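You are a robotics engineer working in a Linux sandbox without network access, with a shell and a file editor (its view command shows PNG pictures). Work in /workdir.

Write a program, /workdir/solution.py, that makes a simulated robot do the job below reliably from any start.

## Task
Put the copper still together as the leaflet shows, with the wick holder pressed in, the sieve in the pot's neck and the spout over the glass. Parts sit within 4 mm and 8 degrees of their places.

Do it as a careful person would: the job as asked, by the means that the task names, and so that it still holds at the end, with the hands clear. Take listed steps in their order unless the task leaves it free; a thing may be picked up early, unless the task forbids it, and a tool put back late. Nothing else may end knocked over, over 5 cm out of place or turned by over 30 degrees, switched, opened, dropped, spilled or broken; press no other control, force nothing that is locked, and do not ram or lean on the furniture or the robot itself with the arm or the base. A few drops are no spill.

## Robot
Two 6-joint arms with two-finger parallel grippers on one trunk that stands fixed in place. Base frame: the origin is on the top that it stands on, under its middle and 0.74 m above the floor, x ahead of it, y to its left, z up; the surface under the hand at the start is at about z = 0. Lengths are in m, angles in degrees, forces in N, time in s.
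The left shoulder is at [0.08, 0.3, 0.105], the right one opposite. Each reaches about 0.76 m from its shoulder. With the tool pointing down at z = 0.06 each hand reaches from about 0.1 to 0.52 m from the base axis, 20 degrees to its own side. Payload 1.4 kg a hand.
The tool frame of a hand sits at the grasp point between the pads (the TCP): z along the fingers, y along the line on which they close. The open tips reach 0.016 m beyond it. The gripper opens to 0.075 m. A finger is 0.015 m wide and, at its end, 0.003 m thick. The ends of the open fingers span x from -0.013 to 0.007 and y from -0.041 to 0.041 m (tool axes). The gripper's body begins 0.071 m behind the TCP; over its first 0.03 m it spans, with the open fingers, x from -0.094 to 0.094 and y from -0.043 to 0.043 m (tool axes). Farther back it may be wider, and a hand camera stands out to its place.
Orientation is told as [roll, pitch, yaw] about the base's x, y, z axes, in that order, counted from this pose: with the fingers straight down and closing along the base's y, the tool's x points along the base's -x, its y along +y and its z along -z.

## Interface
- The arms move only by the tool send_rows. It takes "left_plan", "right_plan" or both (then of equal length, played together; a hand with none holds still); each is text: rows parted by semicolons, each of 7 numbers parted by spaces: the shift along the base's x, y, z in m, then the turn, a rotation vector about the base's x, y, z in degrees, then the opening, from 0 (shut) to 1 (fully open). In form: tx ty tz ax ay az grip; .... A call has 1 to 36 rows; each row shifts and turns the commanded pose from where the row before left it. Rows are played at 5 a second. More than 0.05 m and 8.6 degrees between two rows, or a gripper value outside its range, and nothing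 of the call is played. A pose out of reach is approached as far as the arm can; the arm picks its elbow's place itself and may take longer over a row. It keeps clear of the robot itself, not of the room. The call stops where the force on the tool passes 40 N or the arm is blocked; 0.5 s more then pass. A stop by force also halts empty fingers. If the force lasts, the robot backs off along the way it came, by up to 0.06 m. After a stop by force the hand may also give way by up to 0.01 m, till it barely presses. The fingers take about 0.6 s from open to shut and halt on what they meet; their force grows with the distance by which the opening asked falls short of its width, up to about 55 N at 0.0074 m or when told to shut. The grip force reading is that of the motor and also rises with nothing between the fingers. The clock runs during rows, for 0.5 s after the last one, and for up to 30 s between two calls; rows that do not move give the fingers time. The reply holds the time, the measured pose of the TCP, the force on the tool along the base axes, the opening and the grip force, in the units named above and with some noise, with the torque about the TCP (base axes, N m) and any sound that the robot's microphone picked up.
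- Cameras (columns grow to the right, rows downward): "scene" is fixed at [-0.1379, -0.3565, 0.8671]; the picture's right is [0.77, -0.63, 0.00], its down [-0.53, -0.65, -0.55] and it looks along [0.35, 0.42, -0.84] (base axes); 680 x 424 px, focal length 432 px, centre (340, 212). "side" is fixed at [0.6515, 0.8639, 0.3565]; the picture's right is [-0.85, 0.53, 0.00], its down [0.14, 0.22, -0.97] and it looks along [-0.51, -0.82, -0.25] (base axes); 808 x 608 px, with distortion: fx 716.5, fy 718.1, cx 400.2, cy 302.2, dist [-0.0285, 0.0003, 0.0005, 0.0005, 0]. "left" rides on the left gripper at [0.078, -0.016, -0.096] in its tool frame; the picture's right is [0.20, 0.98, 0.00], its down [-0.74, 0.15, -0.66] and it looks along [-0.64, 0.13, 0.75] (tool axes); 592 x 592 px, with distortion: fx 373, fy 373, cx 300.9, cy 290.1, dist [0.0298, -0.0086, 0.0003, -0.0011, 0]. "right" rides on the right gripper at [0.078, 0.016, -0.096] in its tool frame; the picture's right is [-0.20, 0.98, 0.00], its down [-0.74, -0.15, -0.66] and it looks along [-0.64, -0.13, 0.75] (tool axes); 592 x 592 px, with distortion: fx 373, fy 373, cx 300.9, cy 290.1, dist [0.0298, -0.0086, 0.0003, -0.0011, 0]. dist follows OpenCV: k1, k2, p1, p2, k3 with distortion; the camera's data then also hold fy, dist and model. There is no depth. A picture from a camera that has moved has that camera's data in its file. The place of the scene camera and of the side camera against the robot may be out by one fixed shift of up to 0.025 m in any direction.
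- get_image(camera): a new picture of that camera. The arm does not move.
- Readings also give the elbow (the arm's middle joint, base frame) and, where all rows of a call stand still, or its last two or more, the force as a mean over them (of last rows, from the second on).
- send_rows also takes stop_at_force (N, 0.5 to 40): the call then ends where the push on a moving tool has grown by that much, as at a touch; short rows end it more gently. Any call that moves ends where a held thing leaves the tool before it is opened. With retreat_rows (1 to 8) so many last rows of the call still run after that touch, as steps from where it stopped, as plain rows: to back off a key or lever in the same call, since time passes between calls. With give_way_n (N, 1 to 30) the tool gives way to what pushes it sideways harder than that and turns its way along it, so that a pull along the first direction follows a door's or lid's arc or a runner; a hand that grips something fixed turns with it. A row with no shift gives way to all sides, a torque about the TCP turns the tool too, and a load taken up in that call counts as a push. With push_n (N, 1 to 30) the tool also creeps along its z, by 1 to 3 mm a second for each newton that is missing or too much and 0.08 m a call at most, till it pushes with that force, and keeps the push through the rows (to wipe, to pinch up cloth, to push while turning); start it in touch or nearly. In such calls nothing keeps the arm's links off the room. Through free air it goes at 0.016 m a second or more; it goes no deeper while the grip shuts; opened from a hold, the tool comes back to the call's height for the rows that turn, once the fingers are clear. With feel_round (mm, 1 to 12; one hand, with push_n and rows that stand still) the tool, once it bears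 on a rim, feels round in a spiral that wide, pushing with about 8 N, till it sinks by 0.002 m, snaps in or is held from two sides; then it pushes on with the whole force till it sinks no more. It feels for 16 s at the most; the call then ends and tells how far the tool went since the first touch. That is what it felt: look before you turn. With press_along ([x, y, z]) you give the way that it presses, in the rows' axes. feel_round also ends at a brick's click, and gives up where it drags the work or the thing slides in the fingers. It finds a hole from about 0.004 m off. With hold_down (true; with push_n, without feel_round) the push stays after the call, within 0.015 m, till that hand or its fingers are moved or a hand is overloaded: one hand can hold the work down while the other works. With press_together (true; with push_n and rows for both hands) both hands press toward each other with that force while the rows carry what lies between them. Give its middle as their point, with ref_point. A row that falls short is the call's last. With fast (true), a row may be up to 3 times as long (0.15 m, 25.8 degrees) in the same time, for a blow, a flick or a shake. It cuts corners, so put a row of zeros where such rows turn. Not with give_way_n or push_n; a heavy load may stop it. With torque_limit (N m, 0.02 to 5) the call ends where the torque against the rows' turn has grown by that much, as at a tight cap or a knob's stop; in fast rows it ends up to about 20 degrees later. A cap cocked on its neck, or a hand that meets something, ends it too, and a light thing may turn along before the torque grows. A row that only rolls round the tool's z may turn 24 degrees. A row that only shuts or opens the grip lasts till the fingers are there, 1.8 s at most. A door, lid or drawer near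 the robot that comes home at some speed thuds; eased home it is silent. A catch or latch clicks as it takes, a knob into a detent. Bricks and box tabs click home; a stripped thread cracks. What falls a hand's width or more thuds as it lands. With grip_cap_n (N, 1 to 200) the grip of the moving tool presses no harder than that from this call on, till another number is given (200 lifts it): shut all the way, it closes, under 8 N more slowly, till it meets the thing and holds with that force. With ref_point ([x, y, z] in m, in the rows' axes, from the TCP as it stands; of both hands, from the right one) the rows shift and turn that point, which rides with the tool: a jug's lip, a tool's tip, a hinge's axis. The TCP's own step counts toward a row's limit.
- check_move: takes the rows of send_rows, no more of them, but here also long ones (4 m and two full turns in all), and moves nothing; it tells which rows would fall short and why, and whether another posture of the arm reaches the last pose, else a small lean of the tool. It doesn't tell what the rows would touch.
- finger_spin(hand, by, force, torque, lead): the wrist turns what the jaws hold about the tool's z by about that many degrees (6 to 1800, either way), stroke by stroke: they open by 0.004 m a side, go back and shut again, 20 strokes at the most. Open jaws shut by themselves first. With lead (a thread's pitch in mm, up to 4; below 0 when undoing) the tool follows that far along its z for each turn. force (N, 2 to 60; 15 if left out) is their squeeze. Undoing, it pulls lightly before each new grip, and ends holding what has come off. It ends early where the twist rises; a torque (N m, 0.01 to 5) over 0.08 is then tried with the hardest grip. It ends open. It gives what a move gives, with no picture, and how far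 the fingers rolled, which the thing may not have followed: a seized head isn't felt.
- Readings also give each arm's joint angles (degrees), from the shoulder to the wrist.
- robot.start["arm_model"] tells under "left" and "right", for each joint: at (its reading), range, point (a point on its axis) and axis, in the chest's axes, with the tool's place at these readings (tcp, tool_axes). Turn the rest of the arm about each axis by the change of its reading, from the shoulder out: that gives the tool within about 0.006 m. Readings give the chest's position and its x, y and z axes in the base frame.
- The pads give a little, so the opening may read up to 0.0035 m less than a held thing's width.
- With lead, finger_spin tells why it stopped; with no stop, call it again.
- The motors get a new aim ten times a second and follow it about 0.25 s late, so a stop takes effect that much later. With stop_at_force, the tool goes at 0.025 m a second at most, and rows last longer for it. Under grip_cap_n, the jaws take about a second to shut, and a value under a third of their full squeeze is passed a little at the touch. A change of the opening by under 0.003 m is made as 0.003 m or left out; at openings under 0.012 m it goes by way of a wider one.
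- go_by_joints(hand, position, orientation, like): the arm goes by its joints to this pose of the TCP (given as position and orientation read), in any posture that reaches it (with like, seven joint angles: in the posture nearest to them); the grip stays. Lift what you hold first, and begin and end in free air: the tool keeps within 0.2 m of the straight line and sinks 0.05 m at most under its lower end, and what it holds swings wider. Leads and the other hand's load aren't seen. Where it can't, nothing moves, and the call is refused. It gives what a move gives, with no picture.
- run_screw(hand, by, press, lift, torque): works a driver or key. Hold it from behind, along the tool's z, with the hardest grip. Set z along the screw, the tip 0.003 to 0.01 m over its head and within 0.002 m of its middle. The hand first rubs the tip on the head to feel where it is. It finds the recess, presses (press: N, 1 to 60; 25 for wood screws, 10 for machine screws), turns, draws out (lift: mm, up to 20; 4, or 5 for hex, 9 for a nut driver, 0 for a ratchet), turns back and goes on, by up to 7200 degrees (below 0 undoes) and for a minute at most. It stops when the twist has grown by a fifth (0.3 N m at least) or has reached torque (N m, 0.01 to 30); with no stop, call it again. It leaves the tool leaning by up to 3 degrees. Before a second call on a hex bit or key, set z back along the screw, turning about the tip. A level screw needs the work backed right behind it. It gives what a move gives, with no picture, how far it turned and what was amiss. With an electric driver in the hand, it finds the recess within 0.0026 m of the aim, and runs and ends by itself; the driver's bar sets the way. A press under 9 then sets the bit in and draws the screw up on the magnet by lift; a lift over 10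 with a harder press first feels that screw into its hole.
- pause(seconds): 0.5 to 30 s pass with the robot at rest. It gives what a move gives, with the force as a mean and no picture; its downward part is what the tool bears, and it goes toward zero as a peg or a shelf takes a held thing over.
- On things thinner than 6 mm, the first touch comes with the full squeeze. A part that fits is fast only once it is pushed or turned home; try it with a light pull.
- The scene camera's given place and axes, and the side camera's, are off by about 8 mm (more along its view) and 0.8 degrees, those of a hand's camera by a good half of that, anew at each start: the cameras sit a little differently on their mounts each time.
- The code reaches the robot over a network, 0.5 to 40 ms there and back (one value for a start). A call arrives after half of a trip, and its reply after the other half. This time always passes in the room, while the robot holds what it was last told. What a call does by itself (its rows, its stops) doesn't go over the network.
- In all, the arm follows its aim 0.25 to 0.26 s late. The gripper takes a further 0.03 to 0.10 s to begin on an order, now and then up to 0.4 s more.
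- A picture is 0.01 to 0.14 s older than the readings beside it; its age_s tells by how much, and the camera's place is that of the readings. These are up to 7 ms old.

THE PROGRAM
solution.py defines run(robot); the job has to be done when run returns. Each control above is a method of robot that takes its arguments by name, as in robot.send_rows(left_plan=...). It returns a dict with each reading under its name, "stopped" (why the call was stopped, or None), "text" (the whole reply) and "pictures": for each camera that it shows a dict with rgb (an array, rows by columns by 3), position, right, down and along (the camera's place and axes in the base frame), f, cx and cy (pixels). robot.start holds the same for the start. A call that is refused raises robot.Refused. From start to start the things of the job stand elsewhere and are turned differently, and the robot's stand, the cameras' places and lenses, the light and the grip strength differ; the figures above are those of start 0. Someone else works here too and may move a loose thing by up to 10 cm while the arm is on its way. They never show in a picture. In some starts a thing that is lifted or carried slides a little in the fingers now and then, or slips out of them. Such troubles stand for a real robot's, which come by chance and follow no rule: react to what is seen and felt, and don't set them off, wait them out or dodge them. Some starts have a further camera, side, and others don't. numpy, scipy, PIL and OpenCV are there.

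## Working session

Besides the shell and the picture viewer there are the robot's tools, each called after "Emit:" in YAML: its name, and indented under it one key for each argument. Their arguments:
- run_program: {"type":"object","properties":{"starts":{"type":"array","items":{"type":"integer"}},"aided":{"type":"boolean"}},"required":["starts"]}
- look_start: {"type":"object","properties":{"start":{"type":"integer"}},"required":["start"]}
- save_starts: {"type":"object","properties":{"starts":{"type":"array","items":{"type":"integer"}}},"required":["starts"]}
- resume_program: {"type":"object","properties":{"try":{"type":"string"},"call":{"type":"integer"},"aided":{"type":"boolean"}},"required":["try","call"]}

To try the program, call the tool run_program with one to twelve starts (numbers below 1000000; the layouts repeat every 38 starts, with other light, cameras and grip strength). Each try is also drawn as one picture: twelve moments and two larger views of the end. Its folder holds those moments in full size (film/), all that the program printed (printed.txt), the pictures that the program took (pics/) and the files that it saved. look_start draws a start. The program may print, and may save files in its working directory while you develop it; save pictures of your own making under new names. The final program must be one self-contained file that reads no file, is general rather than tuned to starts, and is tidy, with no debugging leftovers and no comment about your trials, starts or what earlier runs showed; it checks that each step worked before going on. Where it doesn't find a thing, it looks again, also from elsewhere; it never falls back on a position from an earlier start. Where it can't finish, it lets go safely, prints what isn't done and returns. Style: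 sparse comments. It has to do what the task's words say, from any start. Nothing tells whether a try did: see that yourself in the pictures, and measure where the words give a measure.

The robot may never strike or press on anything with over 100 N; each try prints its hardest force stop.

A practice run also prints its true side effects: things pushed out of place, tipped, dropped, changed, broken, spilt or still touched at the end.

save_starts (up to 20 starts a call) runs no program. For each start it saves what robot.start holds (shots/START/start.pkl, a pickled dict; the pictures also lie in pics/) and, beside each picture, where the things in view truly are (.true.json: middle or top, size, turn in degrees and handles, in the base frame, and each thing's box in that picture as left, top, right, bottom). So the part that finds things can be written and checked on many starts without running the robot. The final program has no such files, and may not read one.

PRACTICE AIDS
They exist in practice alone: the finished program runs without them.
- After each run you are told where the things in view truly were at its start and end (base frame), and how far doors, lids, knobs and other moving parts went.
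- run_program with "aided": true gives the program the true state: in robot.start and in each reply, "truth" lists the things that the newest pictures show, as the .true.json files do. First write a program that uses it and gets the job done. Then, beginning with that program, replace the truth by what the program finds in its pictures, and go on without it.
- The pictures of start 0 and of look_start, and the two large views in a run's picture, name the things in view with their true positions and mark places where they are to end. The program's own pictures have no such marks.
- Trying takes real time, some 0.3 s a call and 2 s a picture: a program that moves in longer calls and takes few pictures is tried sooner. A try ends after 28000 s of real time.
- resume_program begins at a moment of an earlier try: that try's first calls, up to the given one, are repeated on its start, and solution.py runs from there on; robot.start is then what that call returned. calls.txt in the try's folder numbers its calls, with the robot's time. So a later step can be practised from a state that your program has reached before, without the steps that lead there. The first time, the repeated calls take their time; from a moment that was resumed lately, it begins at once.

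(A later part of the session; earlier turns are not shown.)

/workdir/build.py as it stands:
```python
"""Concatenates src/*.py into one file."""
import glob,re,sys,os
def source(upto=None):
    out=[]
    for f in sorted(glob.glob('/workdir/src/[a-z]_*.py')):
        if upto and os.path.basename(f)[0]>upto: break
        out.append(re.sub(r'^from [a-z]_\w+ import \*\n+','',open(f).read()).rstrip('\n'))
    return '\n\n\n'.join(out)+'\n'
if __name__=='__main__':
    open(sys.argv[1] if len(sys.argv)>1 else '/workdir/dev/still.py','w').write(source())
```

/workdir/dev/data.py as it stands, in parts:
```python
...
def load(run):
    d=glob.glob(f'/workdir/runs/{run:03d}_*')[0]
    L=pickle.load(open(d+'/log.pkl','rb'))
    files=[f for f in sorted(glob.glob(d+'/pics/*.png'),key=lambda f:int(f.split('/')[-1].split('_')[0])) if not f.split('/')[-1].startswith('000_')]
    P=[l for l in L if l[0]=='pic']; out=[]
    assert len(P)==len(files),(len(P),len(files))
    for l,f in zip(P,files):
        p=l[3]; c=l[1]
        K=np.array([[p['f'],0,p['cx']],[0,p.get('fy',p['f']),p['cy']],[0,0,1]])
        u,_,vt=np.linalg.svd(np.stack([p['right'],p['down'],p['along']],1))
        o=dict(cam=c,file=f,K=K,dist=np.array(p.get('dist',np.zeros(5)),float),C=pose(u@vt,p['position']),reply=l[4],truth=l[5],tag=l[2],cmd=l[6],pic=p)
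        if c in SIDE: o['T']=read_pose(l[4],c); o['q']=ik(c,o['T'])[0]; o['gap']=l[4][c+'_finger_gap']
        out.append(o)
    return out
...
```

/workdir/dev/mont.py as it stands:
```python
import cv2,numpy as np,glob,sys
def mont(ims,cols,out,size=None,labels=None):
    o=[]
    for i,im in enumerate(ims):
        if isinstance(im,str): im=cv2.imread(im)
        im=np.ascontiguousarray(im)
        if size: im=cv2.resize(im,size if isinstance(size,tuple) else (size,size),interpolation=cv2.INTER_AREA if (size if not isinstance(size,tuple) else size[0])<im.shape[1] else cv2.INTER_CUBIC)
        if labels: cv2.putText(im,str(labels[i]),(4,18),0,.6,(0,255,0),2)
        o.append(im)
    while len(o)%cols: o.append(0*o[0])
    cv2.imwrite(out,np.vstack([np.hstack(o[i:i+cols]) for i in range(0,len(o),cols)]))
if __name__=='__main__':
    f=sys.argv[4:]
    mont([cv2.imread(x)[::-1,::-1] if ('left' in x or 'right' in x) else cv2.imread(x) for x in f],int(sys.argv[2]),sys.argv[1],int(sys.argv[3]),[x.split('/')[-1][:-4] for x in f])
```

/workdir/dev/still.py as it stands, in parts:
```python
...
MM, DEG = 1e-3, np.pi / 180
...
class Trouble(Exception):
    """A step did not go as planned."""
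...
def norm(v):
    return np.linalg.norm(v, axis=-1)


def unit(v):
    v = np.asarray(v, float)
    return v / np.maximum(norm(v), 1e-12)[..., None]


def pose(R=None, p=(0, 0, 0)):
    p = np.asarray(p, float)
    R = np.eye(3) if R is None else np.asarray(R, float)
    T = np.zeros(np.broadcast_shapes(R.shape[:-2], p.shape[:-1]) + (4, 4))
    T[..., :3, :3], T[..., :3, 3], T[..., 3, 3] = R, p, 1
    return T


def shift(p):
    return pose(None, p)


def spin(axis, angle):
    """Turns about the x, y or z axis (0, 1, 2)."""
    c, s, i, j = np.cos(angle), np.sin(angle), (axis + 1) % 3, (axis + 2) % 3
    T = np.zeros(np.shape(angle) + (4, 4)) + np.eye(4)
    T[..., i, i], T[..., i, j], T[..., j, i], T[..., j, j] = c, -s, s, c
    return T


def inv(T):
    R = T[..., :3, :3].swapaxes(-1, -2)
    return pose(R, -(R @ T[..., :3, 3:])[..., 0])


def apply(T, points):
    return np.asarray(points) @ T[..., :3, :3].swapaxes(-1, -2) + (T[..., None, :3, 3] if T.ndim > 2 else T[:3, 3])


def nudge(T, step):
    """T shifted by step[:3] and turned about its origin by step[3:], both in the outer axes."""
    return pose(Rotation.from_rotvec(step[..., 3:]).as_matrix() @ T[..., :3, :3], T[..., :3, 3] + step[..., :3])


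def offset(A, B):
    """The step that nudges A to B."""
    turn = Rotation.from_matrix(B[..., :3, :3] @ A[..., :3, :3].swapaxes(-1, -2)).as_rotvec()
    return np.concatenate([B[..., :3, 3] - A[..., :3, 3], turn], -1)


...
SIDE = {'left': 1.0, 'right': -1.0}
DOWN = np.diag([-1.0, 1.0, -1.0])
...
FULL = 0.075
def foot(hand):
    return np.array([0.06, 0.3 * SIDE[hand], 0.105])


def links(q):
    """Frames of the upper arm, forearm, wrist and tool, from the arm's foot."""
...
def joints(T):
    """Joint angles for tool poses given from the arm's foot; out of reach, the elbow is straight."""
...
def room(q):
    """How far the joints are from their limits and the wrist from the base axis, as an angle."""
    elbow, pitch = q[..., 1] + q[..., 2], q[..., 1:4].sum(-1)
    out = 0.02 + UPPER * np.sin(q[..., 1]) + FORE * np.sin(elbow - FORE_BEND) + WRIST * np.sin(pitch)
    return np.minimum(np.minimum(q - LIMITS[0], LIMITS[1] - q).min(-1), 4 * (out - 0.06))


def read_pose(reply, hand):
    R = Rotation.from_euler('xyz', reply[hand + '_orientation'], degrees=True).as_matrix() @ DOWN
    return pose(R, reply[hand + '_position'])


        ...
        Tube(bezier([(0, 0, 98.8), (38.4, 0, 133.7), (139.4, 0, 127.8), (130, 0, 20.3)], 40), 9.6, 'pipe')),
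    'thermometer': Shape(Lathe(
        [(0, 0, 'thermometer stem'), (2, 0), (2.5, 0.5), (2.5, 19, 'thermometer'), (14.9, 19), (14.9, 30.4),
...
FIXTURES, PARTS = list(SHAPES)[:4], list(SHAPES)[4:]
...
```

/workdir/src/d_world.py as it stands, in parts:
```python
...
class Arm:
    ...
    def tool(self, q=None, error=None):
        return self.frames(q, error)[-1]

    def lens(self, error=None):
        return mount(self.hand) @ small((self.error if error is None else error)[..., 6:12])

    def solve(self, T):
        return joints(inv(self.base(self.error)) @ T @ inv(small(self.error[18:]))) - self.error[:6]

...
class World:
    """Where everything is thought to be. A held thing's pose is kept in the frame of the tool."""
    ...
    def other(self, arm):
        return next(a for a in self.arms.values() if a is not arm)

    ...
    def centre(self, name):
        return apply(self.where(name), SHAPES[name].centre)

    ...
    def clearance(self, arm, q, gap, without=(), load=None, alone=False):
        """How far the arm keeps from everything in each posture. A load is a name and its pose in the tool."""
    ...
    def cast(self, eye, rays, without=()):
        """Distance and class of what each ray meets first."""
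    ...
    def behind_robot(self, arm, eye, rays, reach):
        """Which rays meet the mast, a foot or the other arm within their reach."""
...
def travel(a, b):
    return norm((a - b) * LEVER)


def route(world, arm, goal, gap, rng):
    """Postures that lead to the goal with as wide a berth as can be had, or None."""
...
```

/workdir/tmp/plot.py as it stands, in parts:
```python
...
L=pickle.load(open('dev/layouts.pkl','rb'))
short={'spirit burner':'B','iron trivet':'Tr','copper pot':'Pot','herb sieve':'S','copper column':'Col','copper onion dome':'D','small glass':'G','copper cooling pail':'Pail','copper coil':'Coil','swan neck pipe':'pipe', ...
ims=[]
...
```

```bash
cd /workdir && cat >> src/d_world.py <<'E'


# ---------------------------------------------------------------- places to look from

def choose_view(world, arm, points, weights, span, rng, berth=0.03):
    """The posture from which the camera sees most of the weighted points at about this distance, and its worth."""
    count = 3000
    target = points[rng.choice(len(points), count, p=weights / weights.sum())]
    bearing = np.arctan2(*(target - foot(arm.hand))[:, 1::-1].T)
    turn, pitch, roll = (rng.normal(0, 1, (3, count)).T * [0.7, 0.45, 0.5] + [0, 0.45, 0]).T
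    camera = spin(2, bearing + turn) @ spin(1, -pitch) @ pose(DOWN) @ spin(2, roll) @ arm.lens()
    sight = unit(np.c_[rng.uniform(-0.25, 0.25, count), rng.uniform(-0.5, -0.3, count), np.ones(count)])
    sight = (camera[:, :3, :3] @ sight[..., None])[..., 0]
    camera[:, :3, 3] = target - sight * span * rng.uniform(0.75, 1.3, (count, 1))
    q = arm.solve(camera @ inv(arm.lens()))
    q = q[(room(q) > 0.06) & (sight[:, 2] < -0.1)][:500]
    if not len(q):
        return 0, None
    cameras = arm.tool(q) @ arm.lens()
    shown = quality(cameras, points, span)
    price = 1 + travel(q, arm.q)
    order = np.argsort(-(shown @ weights) / price)[:200]
    load = (arm.load, world.poses[arm.load]) if arm.load else None
    order = order[world.clearance(arm, q[order], arm.gap, load=load) > berth][:12]
    best, now = (0, None), arm.q
    for k in order:
        some = np.flatnonzero(shown[k])
        arm.q = q[k]
        open_view = unhidden(world, arm, cameras[k, :3, 3], points[some])
        arm.q = now
        best = max(best, ((shown[k] * weights)[some] @ open_view / price[k], q[k]), key=lambda pair: pair[0])
    return best


def quality(cameras, points, span):
    """How well each camera shows each point, from 0 to 1, if nothing stands between."""
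    v = apply(inv(cameras), points)
    inside = (abs(v[..., 0]) < 0.72 * v[..., 2]) & (v[..., 1] > -0.72 * v[..., 2]) & (v[..., 1] < -0.1 * v[..., 2])
    return inside * np.clip(2 - norm(v) / span, 0, 1)


def unhidden(world, arm, eye, points):
    rays, reach = unit(points - eye), norm(points - eye)
    return (world.cast(eye, rays)[0] > reach - 3 * MM) & ~world.behind_robot(arm, eye, rays, reach)
E
cat > src/e_motion.py <<'E'
from d_world import *


# ---------------------------------------------------------------- moving

REST = DEG * np.array([0, 10, 70, 60, 0, 0])


class Driver:
    """Sends rows to the robot and keeps the world's arms up to date."""

    def __init__(self, robot, world):
        self.robot, self.world, self.rng = robot, world, np.random.default_rng(0)
        self.aim = {hand: read_pose(robot.start, hand) for hand in SIDE}
        self.opening = dict.fromkeys(SIDE, 1.0)
        self.read(robot.start)

    def read(self, reply):
        self.reply = reply
        for hand, arm in self.world.arms.items():
            arm.q, arm.gap = joints(shift(-foot(hand)) @ read_pose(reply, hand)), reply[hand + '_finger_gap']

    def aimed(self, arm):
        return joints(shift(-foot(arm.hand)) @ self.aim[arm.hand])

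    def play(self, arm, postures, gap=None, **options):
        """Plays one row for each posture. Returns why the arm stopped, or None."""
        hand = arm.hand
        if gap is not None:
            self.opening[hand] = float(np.clip(gap / FULL, 0, 1))
        aims = np.r_[[self.aim[hand]], shift(foot(hand)) @ links(np.array(postures))[-1]]
        steps = offset(aims[:-1], aims[1:]) / [1, 1, 1, DEG, DEG, DEG]
        for first in range(0, len(steps), 36):
            rows = [' '.join(f'{v:.6f}' for v in (*step, self.opening[hand])) for step in steps[first:first + 36]]
            reply = self.robot.send_rows(**{hand + '_plan': ';'.join(rows)}, **options)
            self.read(reply)
            stopped = reply['stopped'] or ('out of reach' if 'out of reach' in reply['text'] else None)
            if stopped:
                self.aim[hand] = read_pose(reply, hand)
                return stopped
        self.aim[hand] = aims[-1]
        return None

    def rows(self, arm, postures, pace=1.0):
        """Evenly paced postures from the present aim through the given ones."""
        rows, start = [], self.aimed(arm)
        for end in postures:
            fine = links(np.linspace(start, end, 11))[-1]
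            step = offset(fine[:-1], fine[1:])
            effort = 10 * max(norm(step[:, :3]).max() / 0.045, norm(step[:, 3:]).max() / (8 * DEG)) / pace
            ramp = np.arange(int(np.ceil(effort + (1.34 if effort > 0.5 else 0.01)))) + 0.5
            speed = np.minimum(np.minimum(ramp, ramp[::-1]), 1.5)
            rows += list(start + np.cumsum(speed)[:, None] / speed.sum() * (end - start))
            start = end
        return rows

    def glide(self, arm, postures, pace=1.0, gap=None):
        stopped = self.play(arm, self.rows(arm, postures, pace), gap)
        if stopped:
            raise Trouble(f'the {arm.hand} arm was stopped: {stopped}')

    def go(self, arm, goal, gap=None):
        path = route(self.world, arm, goal, max(arm.gap, gap or 0), self.rng)
        if path is None:
            raise Trouble(f'no free way for the {arm.hand} arm')
        self.glide(arm, path, 0.6 if arm.load else 0.9, gap)
E
python3 build.py
cat > dev/truth.py <<'E'
"""Development only: a world made from the truth."""
from still import *
NAMES={'spirit burner':'burner','iron trivet':'trivet','copper pot':'pot','herb sieve':'sieve','copper column':'column','copper onion dome':'dome','small glass':'glass','copper cooling pail':'pail','copper coil':'coil','swan neck pipe':'pipe','round thermometer':'thermometer','wick holder':'wick','leaflet':'leaflet'}
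def from_truth(t,lie=0,roll=0):
    n=NAMES[t['name']]; R=spin(2,t['yaw']*DEG)
    if t['tilt']>3: R=spin(2,(t['yaw']+lie)*DEG)@spin(1,t['tilt']*DEG)@spin(2,roll*DEG)
    mid=np.array([{'pail':.013,'pipe':.065}.get(n,0),0,t['size'][2]/2])
    return pose(R[:3,:3],np.array(t['centre'])-R[:3,:3]@mid)
def poses_from(truth):
    P={NAMES[t['name']]:from_truth(t) for t in truth if t['name'] in NAMES}
    c=np.array([t for t in truth if 'swan' in t['name']][0]['centre'])*[1,1,0]
    for k,d in(('board',(-.14,.36,0)),('rack',(0,.065,0)),('strip',(-.1955,-.02,0))): P[k]=shift(c+d)@spin(2,-np.pi/2)
    return P
class Fake:
    """A robot that does exactly what it is told."""
    class Refused(Exception): pass
    def __init__(s):
        s.T={h:pose(DOWN,[.398,.295*SIDE[h],.118]) for h in SIDE}; s.g=dict.fromkeys(SIDE,1.); s.t=0; s.calls=0; s.start=s.reply()
    def reply(s):
        r={'stopped':None,'text':'','t':s.t}
        for h in SIDE:
            r[h+'_position']=s.T[h][:3,3]; r[h+'_orientation']=Rotation.from_matrix(s.T[h][:3,:3]@DOWN).as_euler('xyz',degrees=True); r[h+'_finger_gap']=s.g[h]*FULL
        return r
    def send_rows(s,**kw):
        s.calls+=1
        for h in SIDE:
            for row in kw.get(h+'_plan','').split(';'):
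                if not row: continue
                v=np.array(row.split(),float); assert norm(v[:3])<=.05 and norm(v[3:6])<=8.6,v
                s.T[h]=nudge(s.T[h],v[:6]*[1,1,1,DEG,DEG,DEG]); s.g[h]=v[6]; s.t+=.2
        return s.reply()
E
cat > dev/collect.py <<'E'
from truth import *
import pickle,time
def survey_cells():
    g=np.mgrid[-.14:.67:.04,-.78:.79:.04].reshape(2,-1).T
    g=g[np.minimum(norm(g-foot('left')[:2]),norm(g-foot('right')[:2]))<.6]
    return np.c_[g,np.full(len(g),.02)]
def collect(robot,seed,pic,truth,n_survey=14):
    w=World(); d=Driver(robot,w); d.rng=rng=np.random.default_rng(seed)
    for a in w.arms.values(): d.glide(a,[DEG*np.array([0,15,70,70,0,0]),REST])
    cells=survey_cells(); need=np.ones(len(cells))
    for k in range(n_survey):
        opts=[(*choose_view(w,a,cells,need,.36,rng,.02),a) for a in w.arms.values()]
        v,q,a=max(opts,key=lambda o:o[0])
        try: d.go(a,q,FULL if rng.random()<.7 else rng.uniform(0,FULL))
        except Trouble as e: print(e); continue
        truth=pic(d,a,'survey') or truth; C=a.tool()@a.lens()
        need*=1-.9*quality(C,cells,.36)*unhidden(w,a,C[:3,3],cells)
    w.floor=.045; names=PARTS*2+['board','board','strip','wick','thermometer','coil']
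    w.poses=poses_from(truth)
    order=sorted(range(len(names)),key=lambda i:(i%2,(-1)**i*(w.centre(names[i])[1] if names[i] in w.poses else 0)))
    for i in order:
        n=names[i]
        w.poses=poses_from(truth)
        if n not in w.poses: continue
        c=w.centre(n); p=c[None]+rng.normal(0,.04 if n in FIXTURES else .005,(1,3))*[1,1,0]; p[0,2]=max(p[0,2],.03)
        a=w.arms['left' if c[1]+rng.normal(0,.1)>0 else 'right']; o=w.other(a)
        for tries in range(4):
            keep=w.poses.pop(n); now=a.q; a.q=a.q+rng.normal(0,.6,6)
            v,q=choose_view(w,a,p,np.ones(1),rng.uniform(.12,.2)+.03*tries,rng,.03); w.poses[n]=keep; a.q=now
            if q is None or w.clearance(a,q[None],FULL)[0]<.025: 
                if tries==1:
                    try: d.go(o,REST+[.3*SIDE[o.hand],-.2,0,0,0,0])
                    except Trouble as e: print(e)
                continue
            try: d.go(a,q,rng.choice([FULL,rng.uniform(0,FULL),rng.uniform(0,.05)]))
            except Trouble as e: print(e); continue
            truth=pic(d,a,n) or truth; break
    return need
if __name__=='__main__':
    L=pickle.load(open('layouts.pkl','rb'))
    for s in (0,2,35):
        r=Fake(); t=time.time(); log=[]
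        need=collect(r,s,lambda d,a,tag:log.append((tag,a.hand[0],(a.tool()@a.lens())[:3,3].round(2))),list(L[s].values()))
        print(s,len(log),r.calls,r.t,time.time()-t,(need>.5).mean())
        if s==0: print(*log,sep='\n')
        cells=survey_cells(); im=np.full((21,40),' ')
        for c,v in zip(cells,need): im[20-int(round((c[0]+.14)/.04)),39-int(round((c[1]+.78)/.04))]='.' if v<.3 else '+' if v<.7 else '#'
        print('\n'.join(''.join(r) for r in im))
E
cd dev && python3 collect.py
```

```text
Traceback (most recent call last):
  File "/workdir/dev/collect.py", line 43, in <module>
    need=collect(r,s,lambda d,a,tag:log.append((tag,a.hand[0],(a.tool()@a.lens())[:3,3].round(2))),list(L[s].values()))
  File "/workdir/dev/collect.py", line 12, in collect
    opts=[(*choose_view(w,a,cells,need,.36,rng,.02),a) for a in w.arms.values()]
            ~~~~~~~~~~~^^^^^^^^^^^^^^^^^^^^^^^^^^^^
  File "/workdir/dev/still.py", line 715, in choose_view
    order = order[world.clearance(arm, q[order], arm.gap, load=load) > berth][:12]
                  ~~~~~~~~~~~~~~~^^^^^^^^^^^^^^^^^^^^^^^^^^^^^^^^^^^
  File "/workdir/dev/still.py", line 607, in clearance
    body = np.minimum(body, separation(points[:, far], radii[far], points[:, :upper], radii[:upper]))
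                            ~~~~~~~~~~^^^^^^^^^^^^^^^^^^^^^^^^^^^^^^^^^^^^^^^^^^^^^^^^^^^^^^^^^^^^^^
  File "/workdir/dev/still.py", line 529, in separation
    square = dot(a, a)[..., None] + dot(b, b) - 2 * a @ b.swapaxes(-1, -2)
             ~~~~~~~~~~~~~~~~~~~~~^~~~~~~~~~~
ValueError: operands could not be broadcast together with shapes (200,39,1) (200,5) 
```

```bash
cd /workdir && sed -i 's/square = dot(a, a)\[..., None\] + dot(b, b) - 2/square = dot(a, a)[..., None] + dot(b, b)[..., None, :] - 2/' src/d_world.py && python3 build.py && cd dev && python3 collect.py
```

```text
no free way for the right arm
0 43 58 151.19999999999996 9.436185836791992 0.14814814814814814
('survey', 'l', array([0.21, 0.28, 0.23]))
('survey', 'l', array([0.1 , 0.26, 0.26]))
('survey', 'r', array([ 0.19, -0.26,  0.23]))
('survey', 'r', array([ 0.29, -0.13,  0.21]))
('survey', 'l', array([0.09, 0.32, 0.23]))
('survey', 'r', array([ 0.23, -0.17,  0.26]))
('survey', 'r', array([ 0.12, -0.34,  0.2 ]))
('survey', 'l', array([ 0.33, -0.01,  0.23]))
('survey', 'l', array([0.21, 0.06, 0.23]))
('survey', 'l', array([0.18, 0.29, 0.25]))
('survey', 'r', array([ 0.24, -0.36,  0.21]))
('survey', 'r', array([0.1 , 0.02, 0.2 ]))
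('survey', 'l', array([0.25, 0.29, 0.2 ]))
('pail', 'l', array([0.39, 0.  , 0.1 ]))
('pail', 'r', array([ 0.32, -0.2 ,  0.25]))
('strip', 'r', array([ 0.25, -0.05,  0.2 ]))
('pipe', 'r', array([ 0.35, -0.18,  0.24]))
('pipe', 'r', array([ 0.31, -0.14,  0.18]))
('thermometer', 'l', array([0.38, 0.13, 0.13]))
('board', 'l', array([0.24, 0.24, 0.2 ]))
('sieve', 'l', array([0.46, 0.35, 0.22]))
('sieve', 'l', array([0.47, 0.35, 0.21]))
('burner', 'l', array([0.18, 0.42, 0.21]))
('burner', 'l', array([0.11, 0.44, 0.18]))
('trivet', 'l', array([0.19, 0.26, 0.13]))
('trivet', 'l', array([0.18, 0.26, 0.16]))
('dome', 'l', array([0.23, 0.31, 0.16]))
('dome', 'l', array([0.25, 0.4 , 0.15]))
('column', 'l', array([0.19, 0.25, 0.17]))
('column', 'l', array([0.21, 0.38, 0.13]))
('pot', 'l', array([0.27, 0.24, 0.13]))
('pot', 'l', array([0.29, 0.28, 0.14]))
('coil', 'l', array([0.13, 0.17, 0.19]))
('coil', 'l', array([0.14, 0.13, 0.19]))
('coil', 'l', array([0.07, 0.19, 0.16]))
('board', 'l', array([0.15, 0.1 , 0.13]))
('thermometer', 'r', array([0.34, 0.02, 0.21]))
('thermometer', 'r', array([ 0.27, -0.  ,  0.11]))
('wick', 'l', array([ 0.19, -0.04,  0.16]))
('wick', 'r', array([ 0.36, -0.27,  0.17]))
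('wick', 'r', array([ 0.29, -0.09,  0.15]))
('glass', 'l', array([ 0.16, -0.03,  0.1 ]))
('glass', 'r', array([ 0.09, -0.19,  0.22]))
                                        
       ++++..++...    .+..++++...       
     +++.....+.....+...+....++.....     
    ++.......+......................    
  +++........++......................+  
 +++.................................++ 
 ++...................................+ 
++....................................++
.......................++++#...........+
+........................+..............
+++.........+..........++...........++++
+++.................................++++
++.....++...........................++++
++.....#+..........###.........+........
++.....###+++.......#..........++#....++
++.....######.......#......##++++#....++
++.....######..+..#.##.....######.....++
+++....####.....+.####.....++###......++
+++....##+......+#####....+++##......+++
++++..#+++......+######.++++###......+++
++++..#++++....+#######+++++###.....++++
2 44 59 155.7999999999997 7.342804670333862 0.1349206349206349
                                        
       ++++++....+    ++++..+.+++       
     +.+++++++..................+++     
    +...++.......................+++    
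  +++.............................++++  
 ++++................................++ 
 +++..................................+ 
++++.............+....................++
.++..............++....................+
..+..............++....................+
.........++.......+.........+..........+
.........++............#....++..........
.........++.................++..........
........+++................+++++#.......
+........+++...............+++++#.......
+.+......####.............+###+##.......
+++......####.....##.....++####.........
++++......#++..+++####.+++++###.........
##........##+.+++####.#++++++#..........
++.........#+#+++####+#+++++##..........
++.........####+####+###+++###.........+
no free way for the left arm
35 42 55 125.80000000000125 8.692152261734009 0.13624338624338625
                                        
       #+..+++++++    ++........+       
     +......++++..+++++...........+     
    ++........+....++..............+    
  +++...............................++  
 +++.................................++ 
 +++.................................++ 
++++.....................+++..........++
++++....+......+.........++++.........++
+.......+......+.........+.............+
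+.......+......+.......................+
........++....++........+.............++
.......++....................+.......+++
+.......++.........##..+....++#.......++
+........+...........#++...+###........+
+++.......###..............#####.......+
+++.......###.....##.......###.........+
++++......##+++...####......+#..........
###++....##++++++.###.......+.........+.
######...##++++++####......++.........++
############+++++####++#...+++#......+++
```

```bash
cd /workdir && cat > solution.py <<'E'
import sys; sys.path.insert(0,'/workdir/dev')
from collect import *
import os
def run(robot):
    log=[]; t0=time.time()
    def pic(d,a,tag):
        r=robot.get_image(camera=a.hand); p=r['pictures'][a.hand]
        log.append(dict(hand=a.hand,tag=tag,q={h:b.q.copy() for h,b in d.world.arms.items()},gap={h:b.gap for h,b in d.world.arms.items()},
                        aim=d.aimed(a),truth=r.get('truth'),pic={k:v for k,v in p.items() if k!='rgb'},t=time.time()-t0))
        pickle.dump(log,open('log.pkl','wb'))
        return r.get('truth')
    collect(robot,int(os.getcwd().split('start')[-1]),pic,robot.start['truth'],n_survey=12)
    print(len(log),'pictures',round(time.time()-t0),'s', time.strftime('%H:%M:%S'))
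E
```

```text
(no output)
```

Emit:
run_program:
  starts: [39,41]
  aided: true

```text
start 39: the program ran to its end; ended at 171 s after 95 calls; force stops 0; side effects: none; picture: runs/010_start39/film.png
truly, at the start (base frame, m): spirit burner middle [0.286, 0.485, 0.015], turned 22.0 degrees; iron trivet middle [0.512, 0.549, 0.034], turned 121.0 degrees; copper pot middle [0.512, 0.359, 0.045], turned -76.0 degrees; herb sieve middle [0.477, 0.07, 0.019], turned -160.0 degrees; copper column middle [0.427, 0.242, 0.029], turned -14.0 degrees; copper onion dome middle [0.075, 0.16, 0.037], turned -127.0 degrees; small glass middle [0.389, -0.361, 0.02], turned 20.0 degrees; copper cooling pail middle [0.211, -0.063, 0.045], turned 47.0 degrees; copper coil middle [0.229, -0.283, 0.025], turned -87.0 degrees; swan neck pipe middle [0.47, -0.235, 0.077], turned -90.0 degrees; round thermometer middle [0.319, -0.18, 0.016], turned -151.0 degrees; wick holder middle [0.492, -0.086, 0.011], turned 11.0 degrees; leaflet middle [0.634, 0.045, 0.133], turned -91.0 degrees
truly, at the end (base frame, m): spirit burner middle [0.286, 0.485, 0.015], turned 22.0 degrees; iron trivet middle [0.512, 0.549, 0.034], turned 121.0 degrees; copper pot middle [0.512, 0.359, 0.045], turned -76.0 degrees; herb sieve middle [0.477, 0.07, 0.019], turned -160.0 degrees; copper column middle [0.427, 0.242, 0.029], turned -14.0 degrees; copper onion dome middle [0.075, 0.16, 0.037], turned -127.0 degrees; small glass middle [0.389, -0.361, 0.02], turned 20.0 degrees; copper cooling pail middle [0.206, 0.032, 0.045], turned 47.0 degrees; copper coil middle [0.229, -0.283, 0.025], turned -87.0 degrees; swan neck pipe middle [0.47, -0.235, 0.077], turned -90.0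 degrees; round thermometer middle [0.319, -0.18, 0.016], turned -151.0 degrees; wick holder middle [0.492, -0.086, 0.011], turned 11.0 degrees
42 pictures 169 s 00:18:01

start 41: the program ran to its end; ended at 188 s after 98 calls; force stops 0; side effects: none; picture: runs/010_start41/film.png
truly, at the start (base frame, m): spirit burner middle [0.194, -0.119, 0.015], turned 178.0 degrees; iron trivet middle [0.165, 0.083, 0.034], turned -138.0 degrees; copper pot middle [0.349, 0.395, 0.045], turned -158.0 degrees; herb sieve middle [0.467, 0.107, 0.019], turned -21.0 degrees; copper column middle [0.434, 0.212, 0.029], turned 99.0 degrees; copper onion dome middle [0.316, 0.255, 0.037], turned -171.0 degrees; small glass middle [0.478, 0.004, 0.02], turned 172.0 degrees; copper cooling pail middle [0.375, -0.345, 0.045], turned -26.0 degrees; copper coil middle [0.279, -0.51, 0.024], turned 2.0 degrees; swan neck pipe middle [0.47, -0.335, 0.077], turned -90.0 degrees; round thermometer middle [0.589, -0.317, 0.016], turned 22.0 degrees; wick holder middle [0.215, -0.252, 0.011], turned -2.0 degrees; leaflet middle [0.649, -0.05, 0.133], turned -90.0 degrees
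truly, at the end (base frame, m): spirit burner middle [0.194, -0.119, 0.015], turned 178.0 degrees; iron trivet middle [0.165, 0.083, 0.034], turned -138.0 degrees; copper pot middle [0.349, 0.395, 0.045], turned -158.0 degrees; herb sieve middle [0.467, 0.107, 0.019], turned -21.0 degrees; copper column middle [0.434, 0.212, 0.029], turned 99.0 degrees; copper onion dome middle [0.316, 0.255, 0.037], turned -171.0 degrees; small glass middle [0.478, 0.004, 0.02], turned 172.0 degrees; copper cooling pail middle [0.375, -0.345, 0.045], turned -26.0 degrees; copper coil middle [0.279, -0.51, 0.024], turned 2.0 degrees; swan neck pipe middle [0.47, -0.335, 0.077], turned -90.0 degrees; round thermometer middle [0.589, -0.317, 0.016], turned 22.0 degrees; wick holder middle [0.215, -0.252, 0.011], turned -2.0 degrees; leaflet middle [0.649, -0.05, 0.133], turned -90.0 degrees
42 pictures 183 s 00:18:11
```

```bash
cd /workdir && python3 dev/mont.py tmp/a.jpg 7 280 $(ls runs/010_start39/pics/*.png | grep -v '/000_') && cd dev && python3 - <<'E'
import pickle,numpy as np
np.set_printoptions(precision=2,suppress=True)
for r in ('010_start39','010_start41'):
    L=pickle.load(open(f'../runs/{r}/log.pkl','rb'))
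    for h in('left','right'):
        e=np.degrees([l['q'][h]-l['aim'] for l in L if l['hand']==h]); print(h,e.mean(0),e.std(0),abs(e).max(0))
E
```

```text
left [-0.12 -0.03 -0.23  0.18  0.02 -0.19] [0.34 0.47 0.49 0.72 0.63 0.43] [0.64 0.82 0.78 1.12 1.02 0.79]
right [-0.08 -0.29  0.06  0.13 -0.07  0.07] [0.26 0.56 0.66 0.62 0.45 0.34] [0.48 1.29 1.52 1.   0.89 0.56]
left [ 0.03 -0.16 -0.1   0.02 -0.02 -0.07] [0.36 0.64 0.57 0.69 0.63 0.65] [0.71 1.63 1.05 1.16 0.99 1.86]
right [-0.05 -0.25 -0.24  0.04  0.    0.16] [0.4  0.61 0.63 0.55 0.57 0.49] [0.95 1.52 1.38 1.34 0.96 0.9 ]
```

View /workdir/tmp/a.jpg

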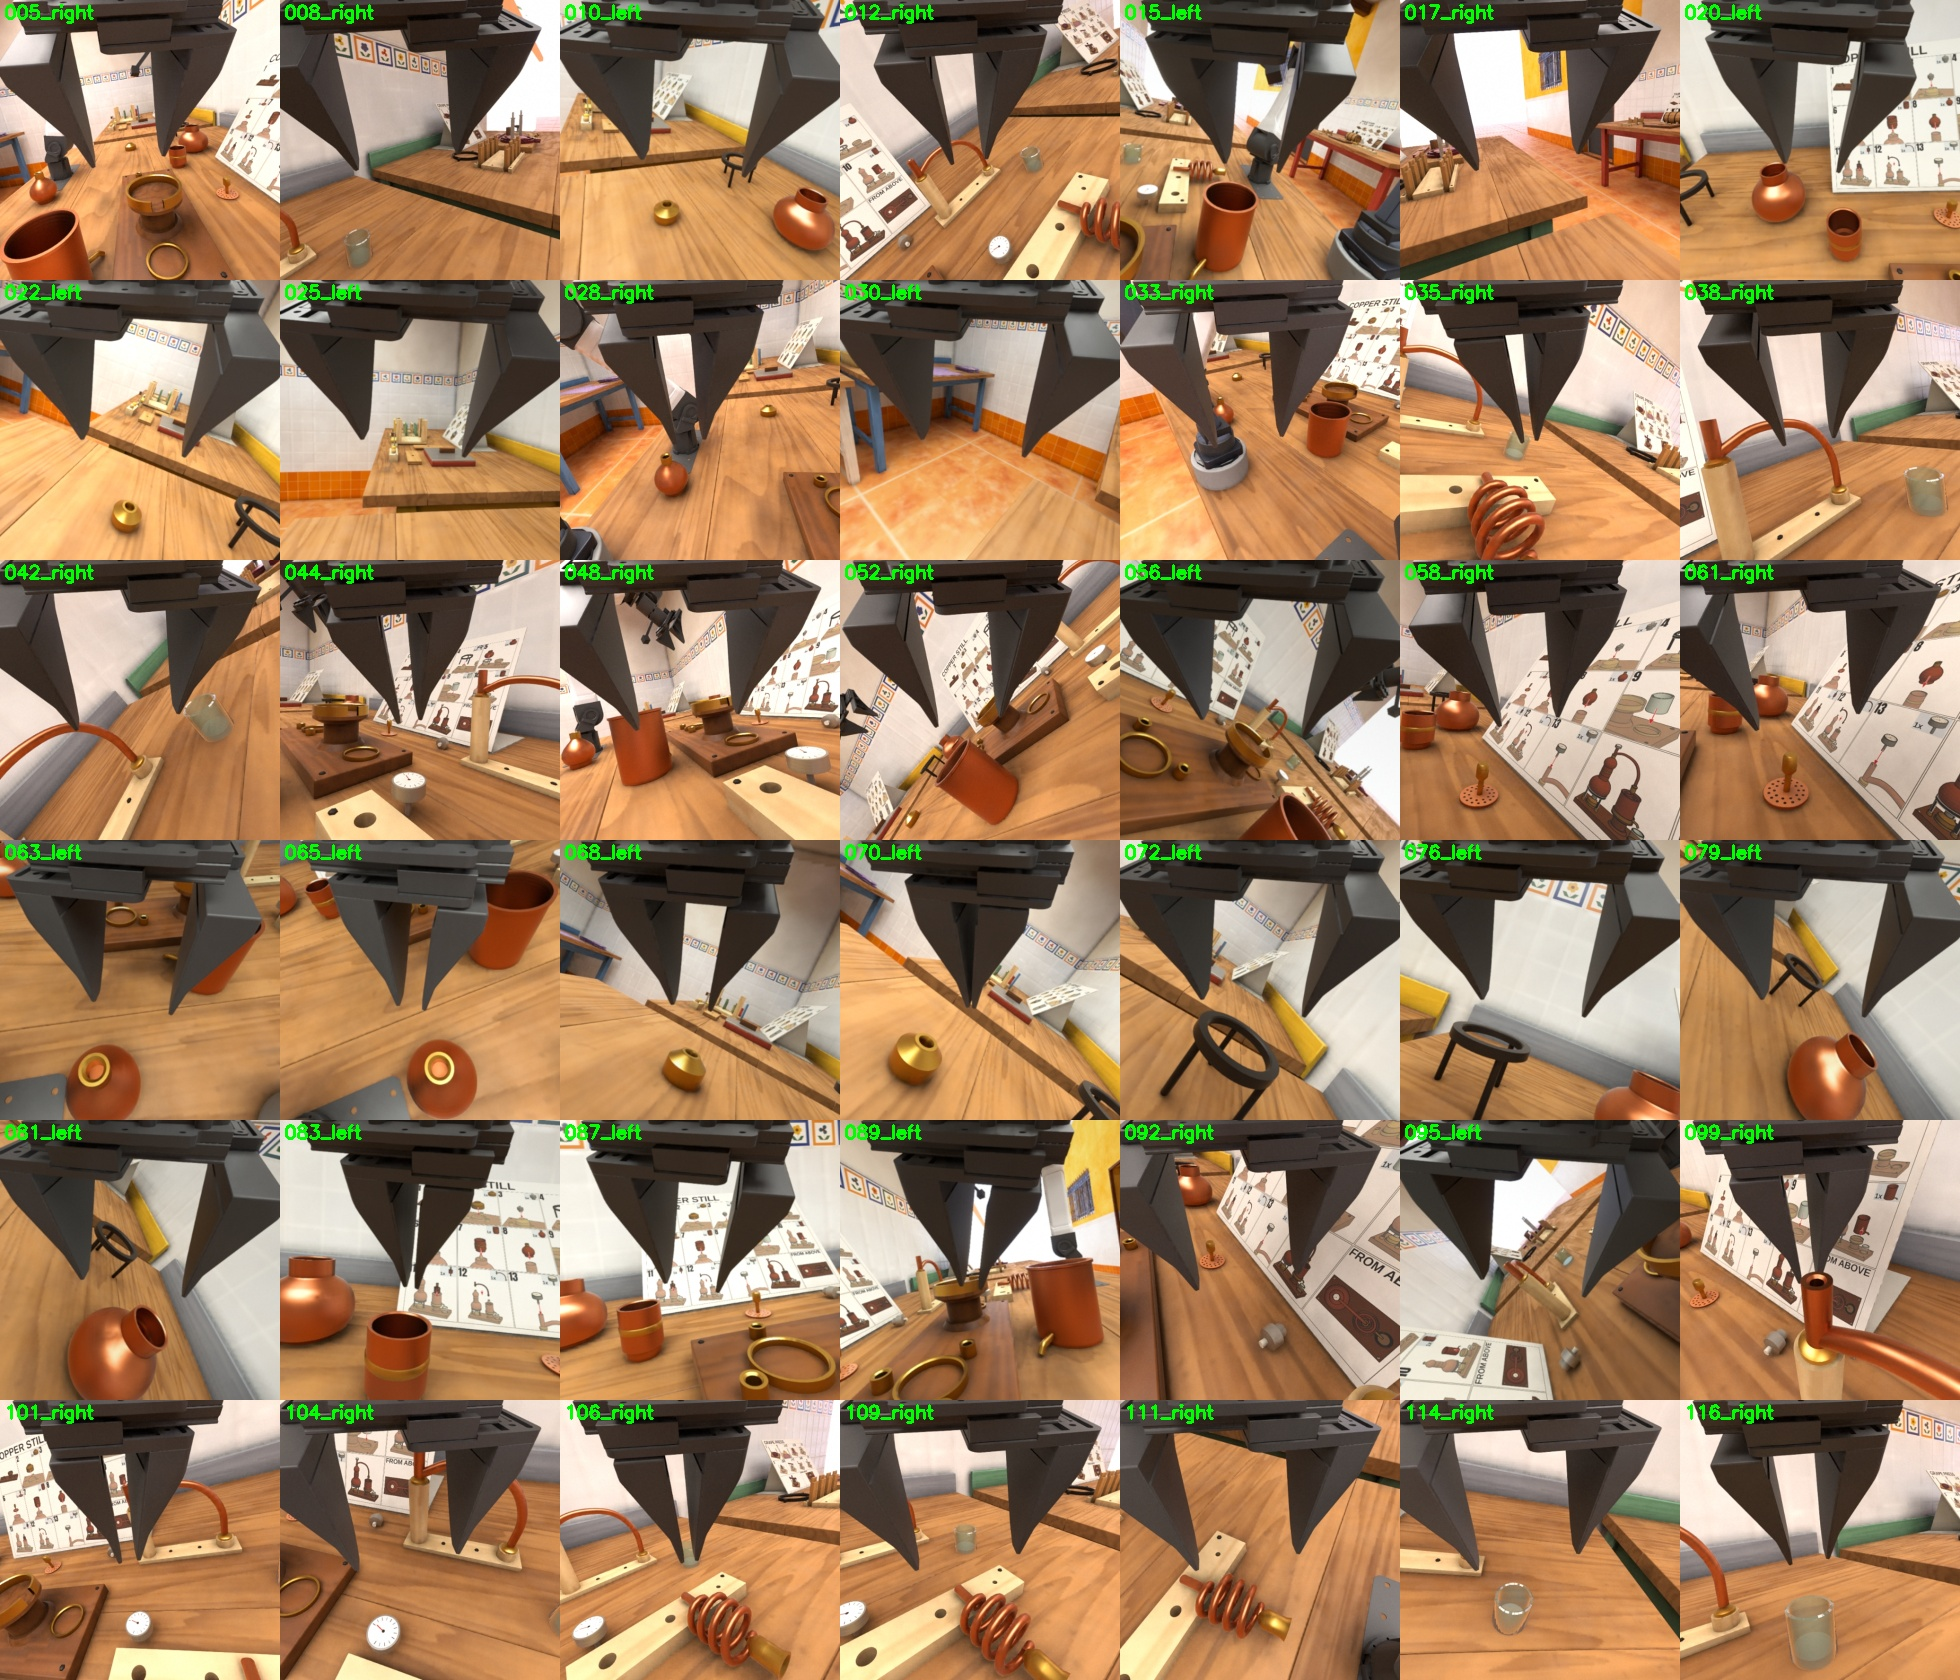

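```bash
cd /workdir && python3 - <<'E'
s=open('dev/collect.py').read()
s=s.replace("key=lambda i:(i%2,(-1)**i*(w.centre(names[i])[1] if names[i] in w.poses else 0)))","key=lambda i:(i//12,(-1)**(i//12)*(w.centre(names[i])[1] if names[i] in w.poses else 0)))")
s=s.replace("a.q=a.q+rng.normal(0,.6,6)","a.q=a.q+rng.normal(0,.7,6)+[0,0,0,(1.5 if i<12 else 0),0,0]")
s=s.replace("w.floor=.045","w.floor=.035").replace("'board','board','strip','wick','thermometer','coil'","'board','board','board','wick','thermometer','coil'")
open('dev/collect.py','w').write(s)
E
sed -i '2i import os; os.environ["OPENBLAS_NUM_THREADS"]="1"' solution.py
```

```text
(no output)
```

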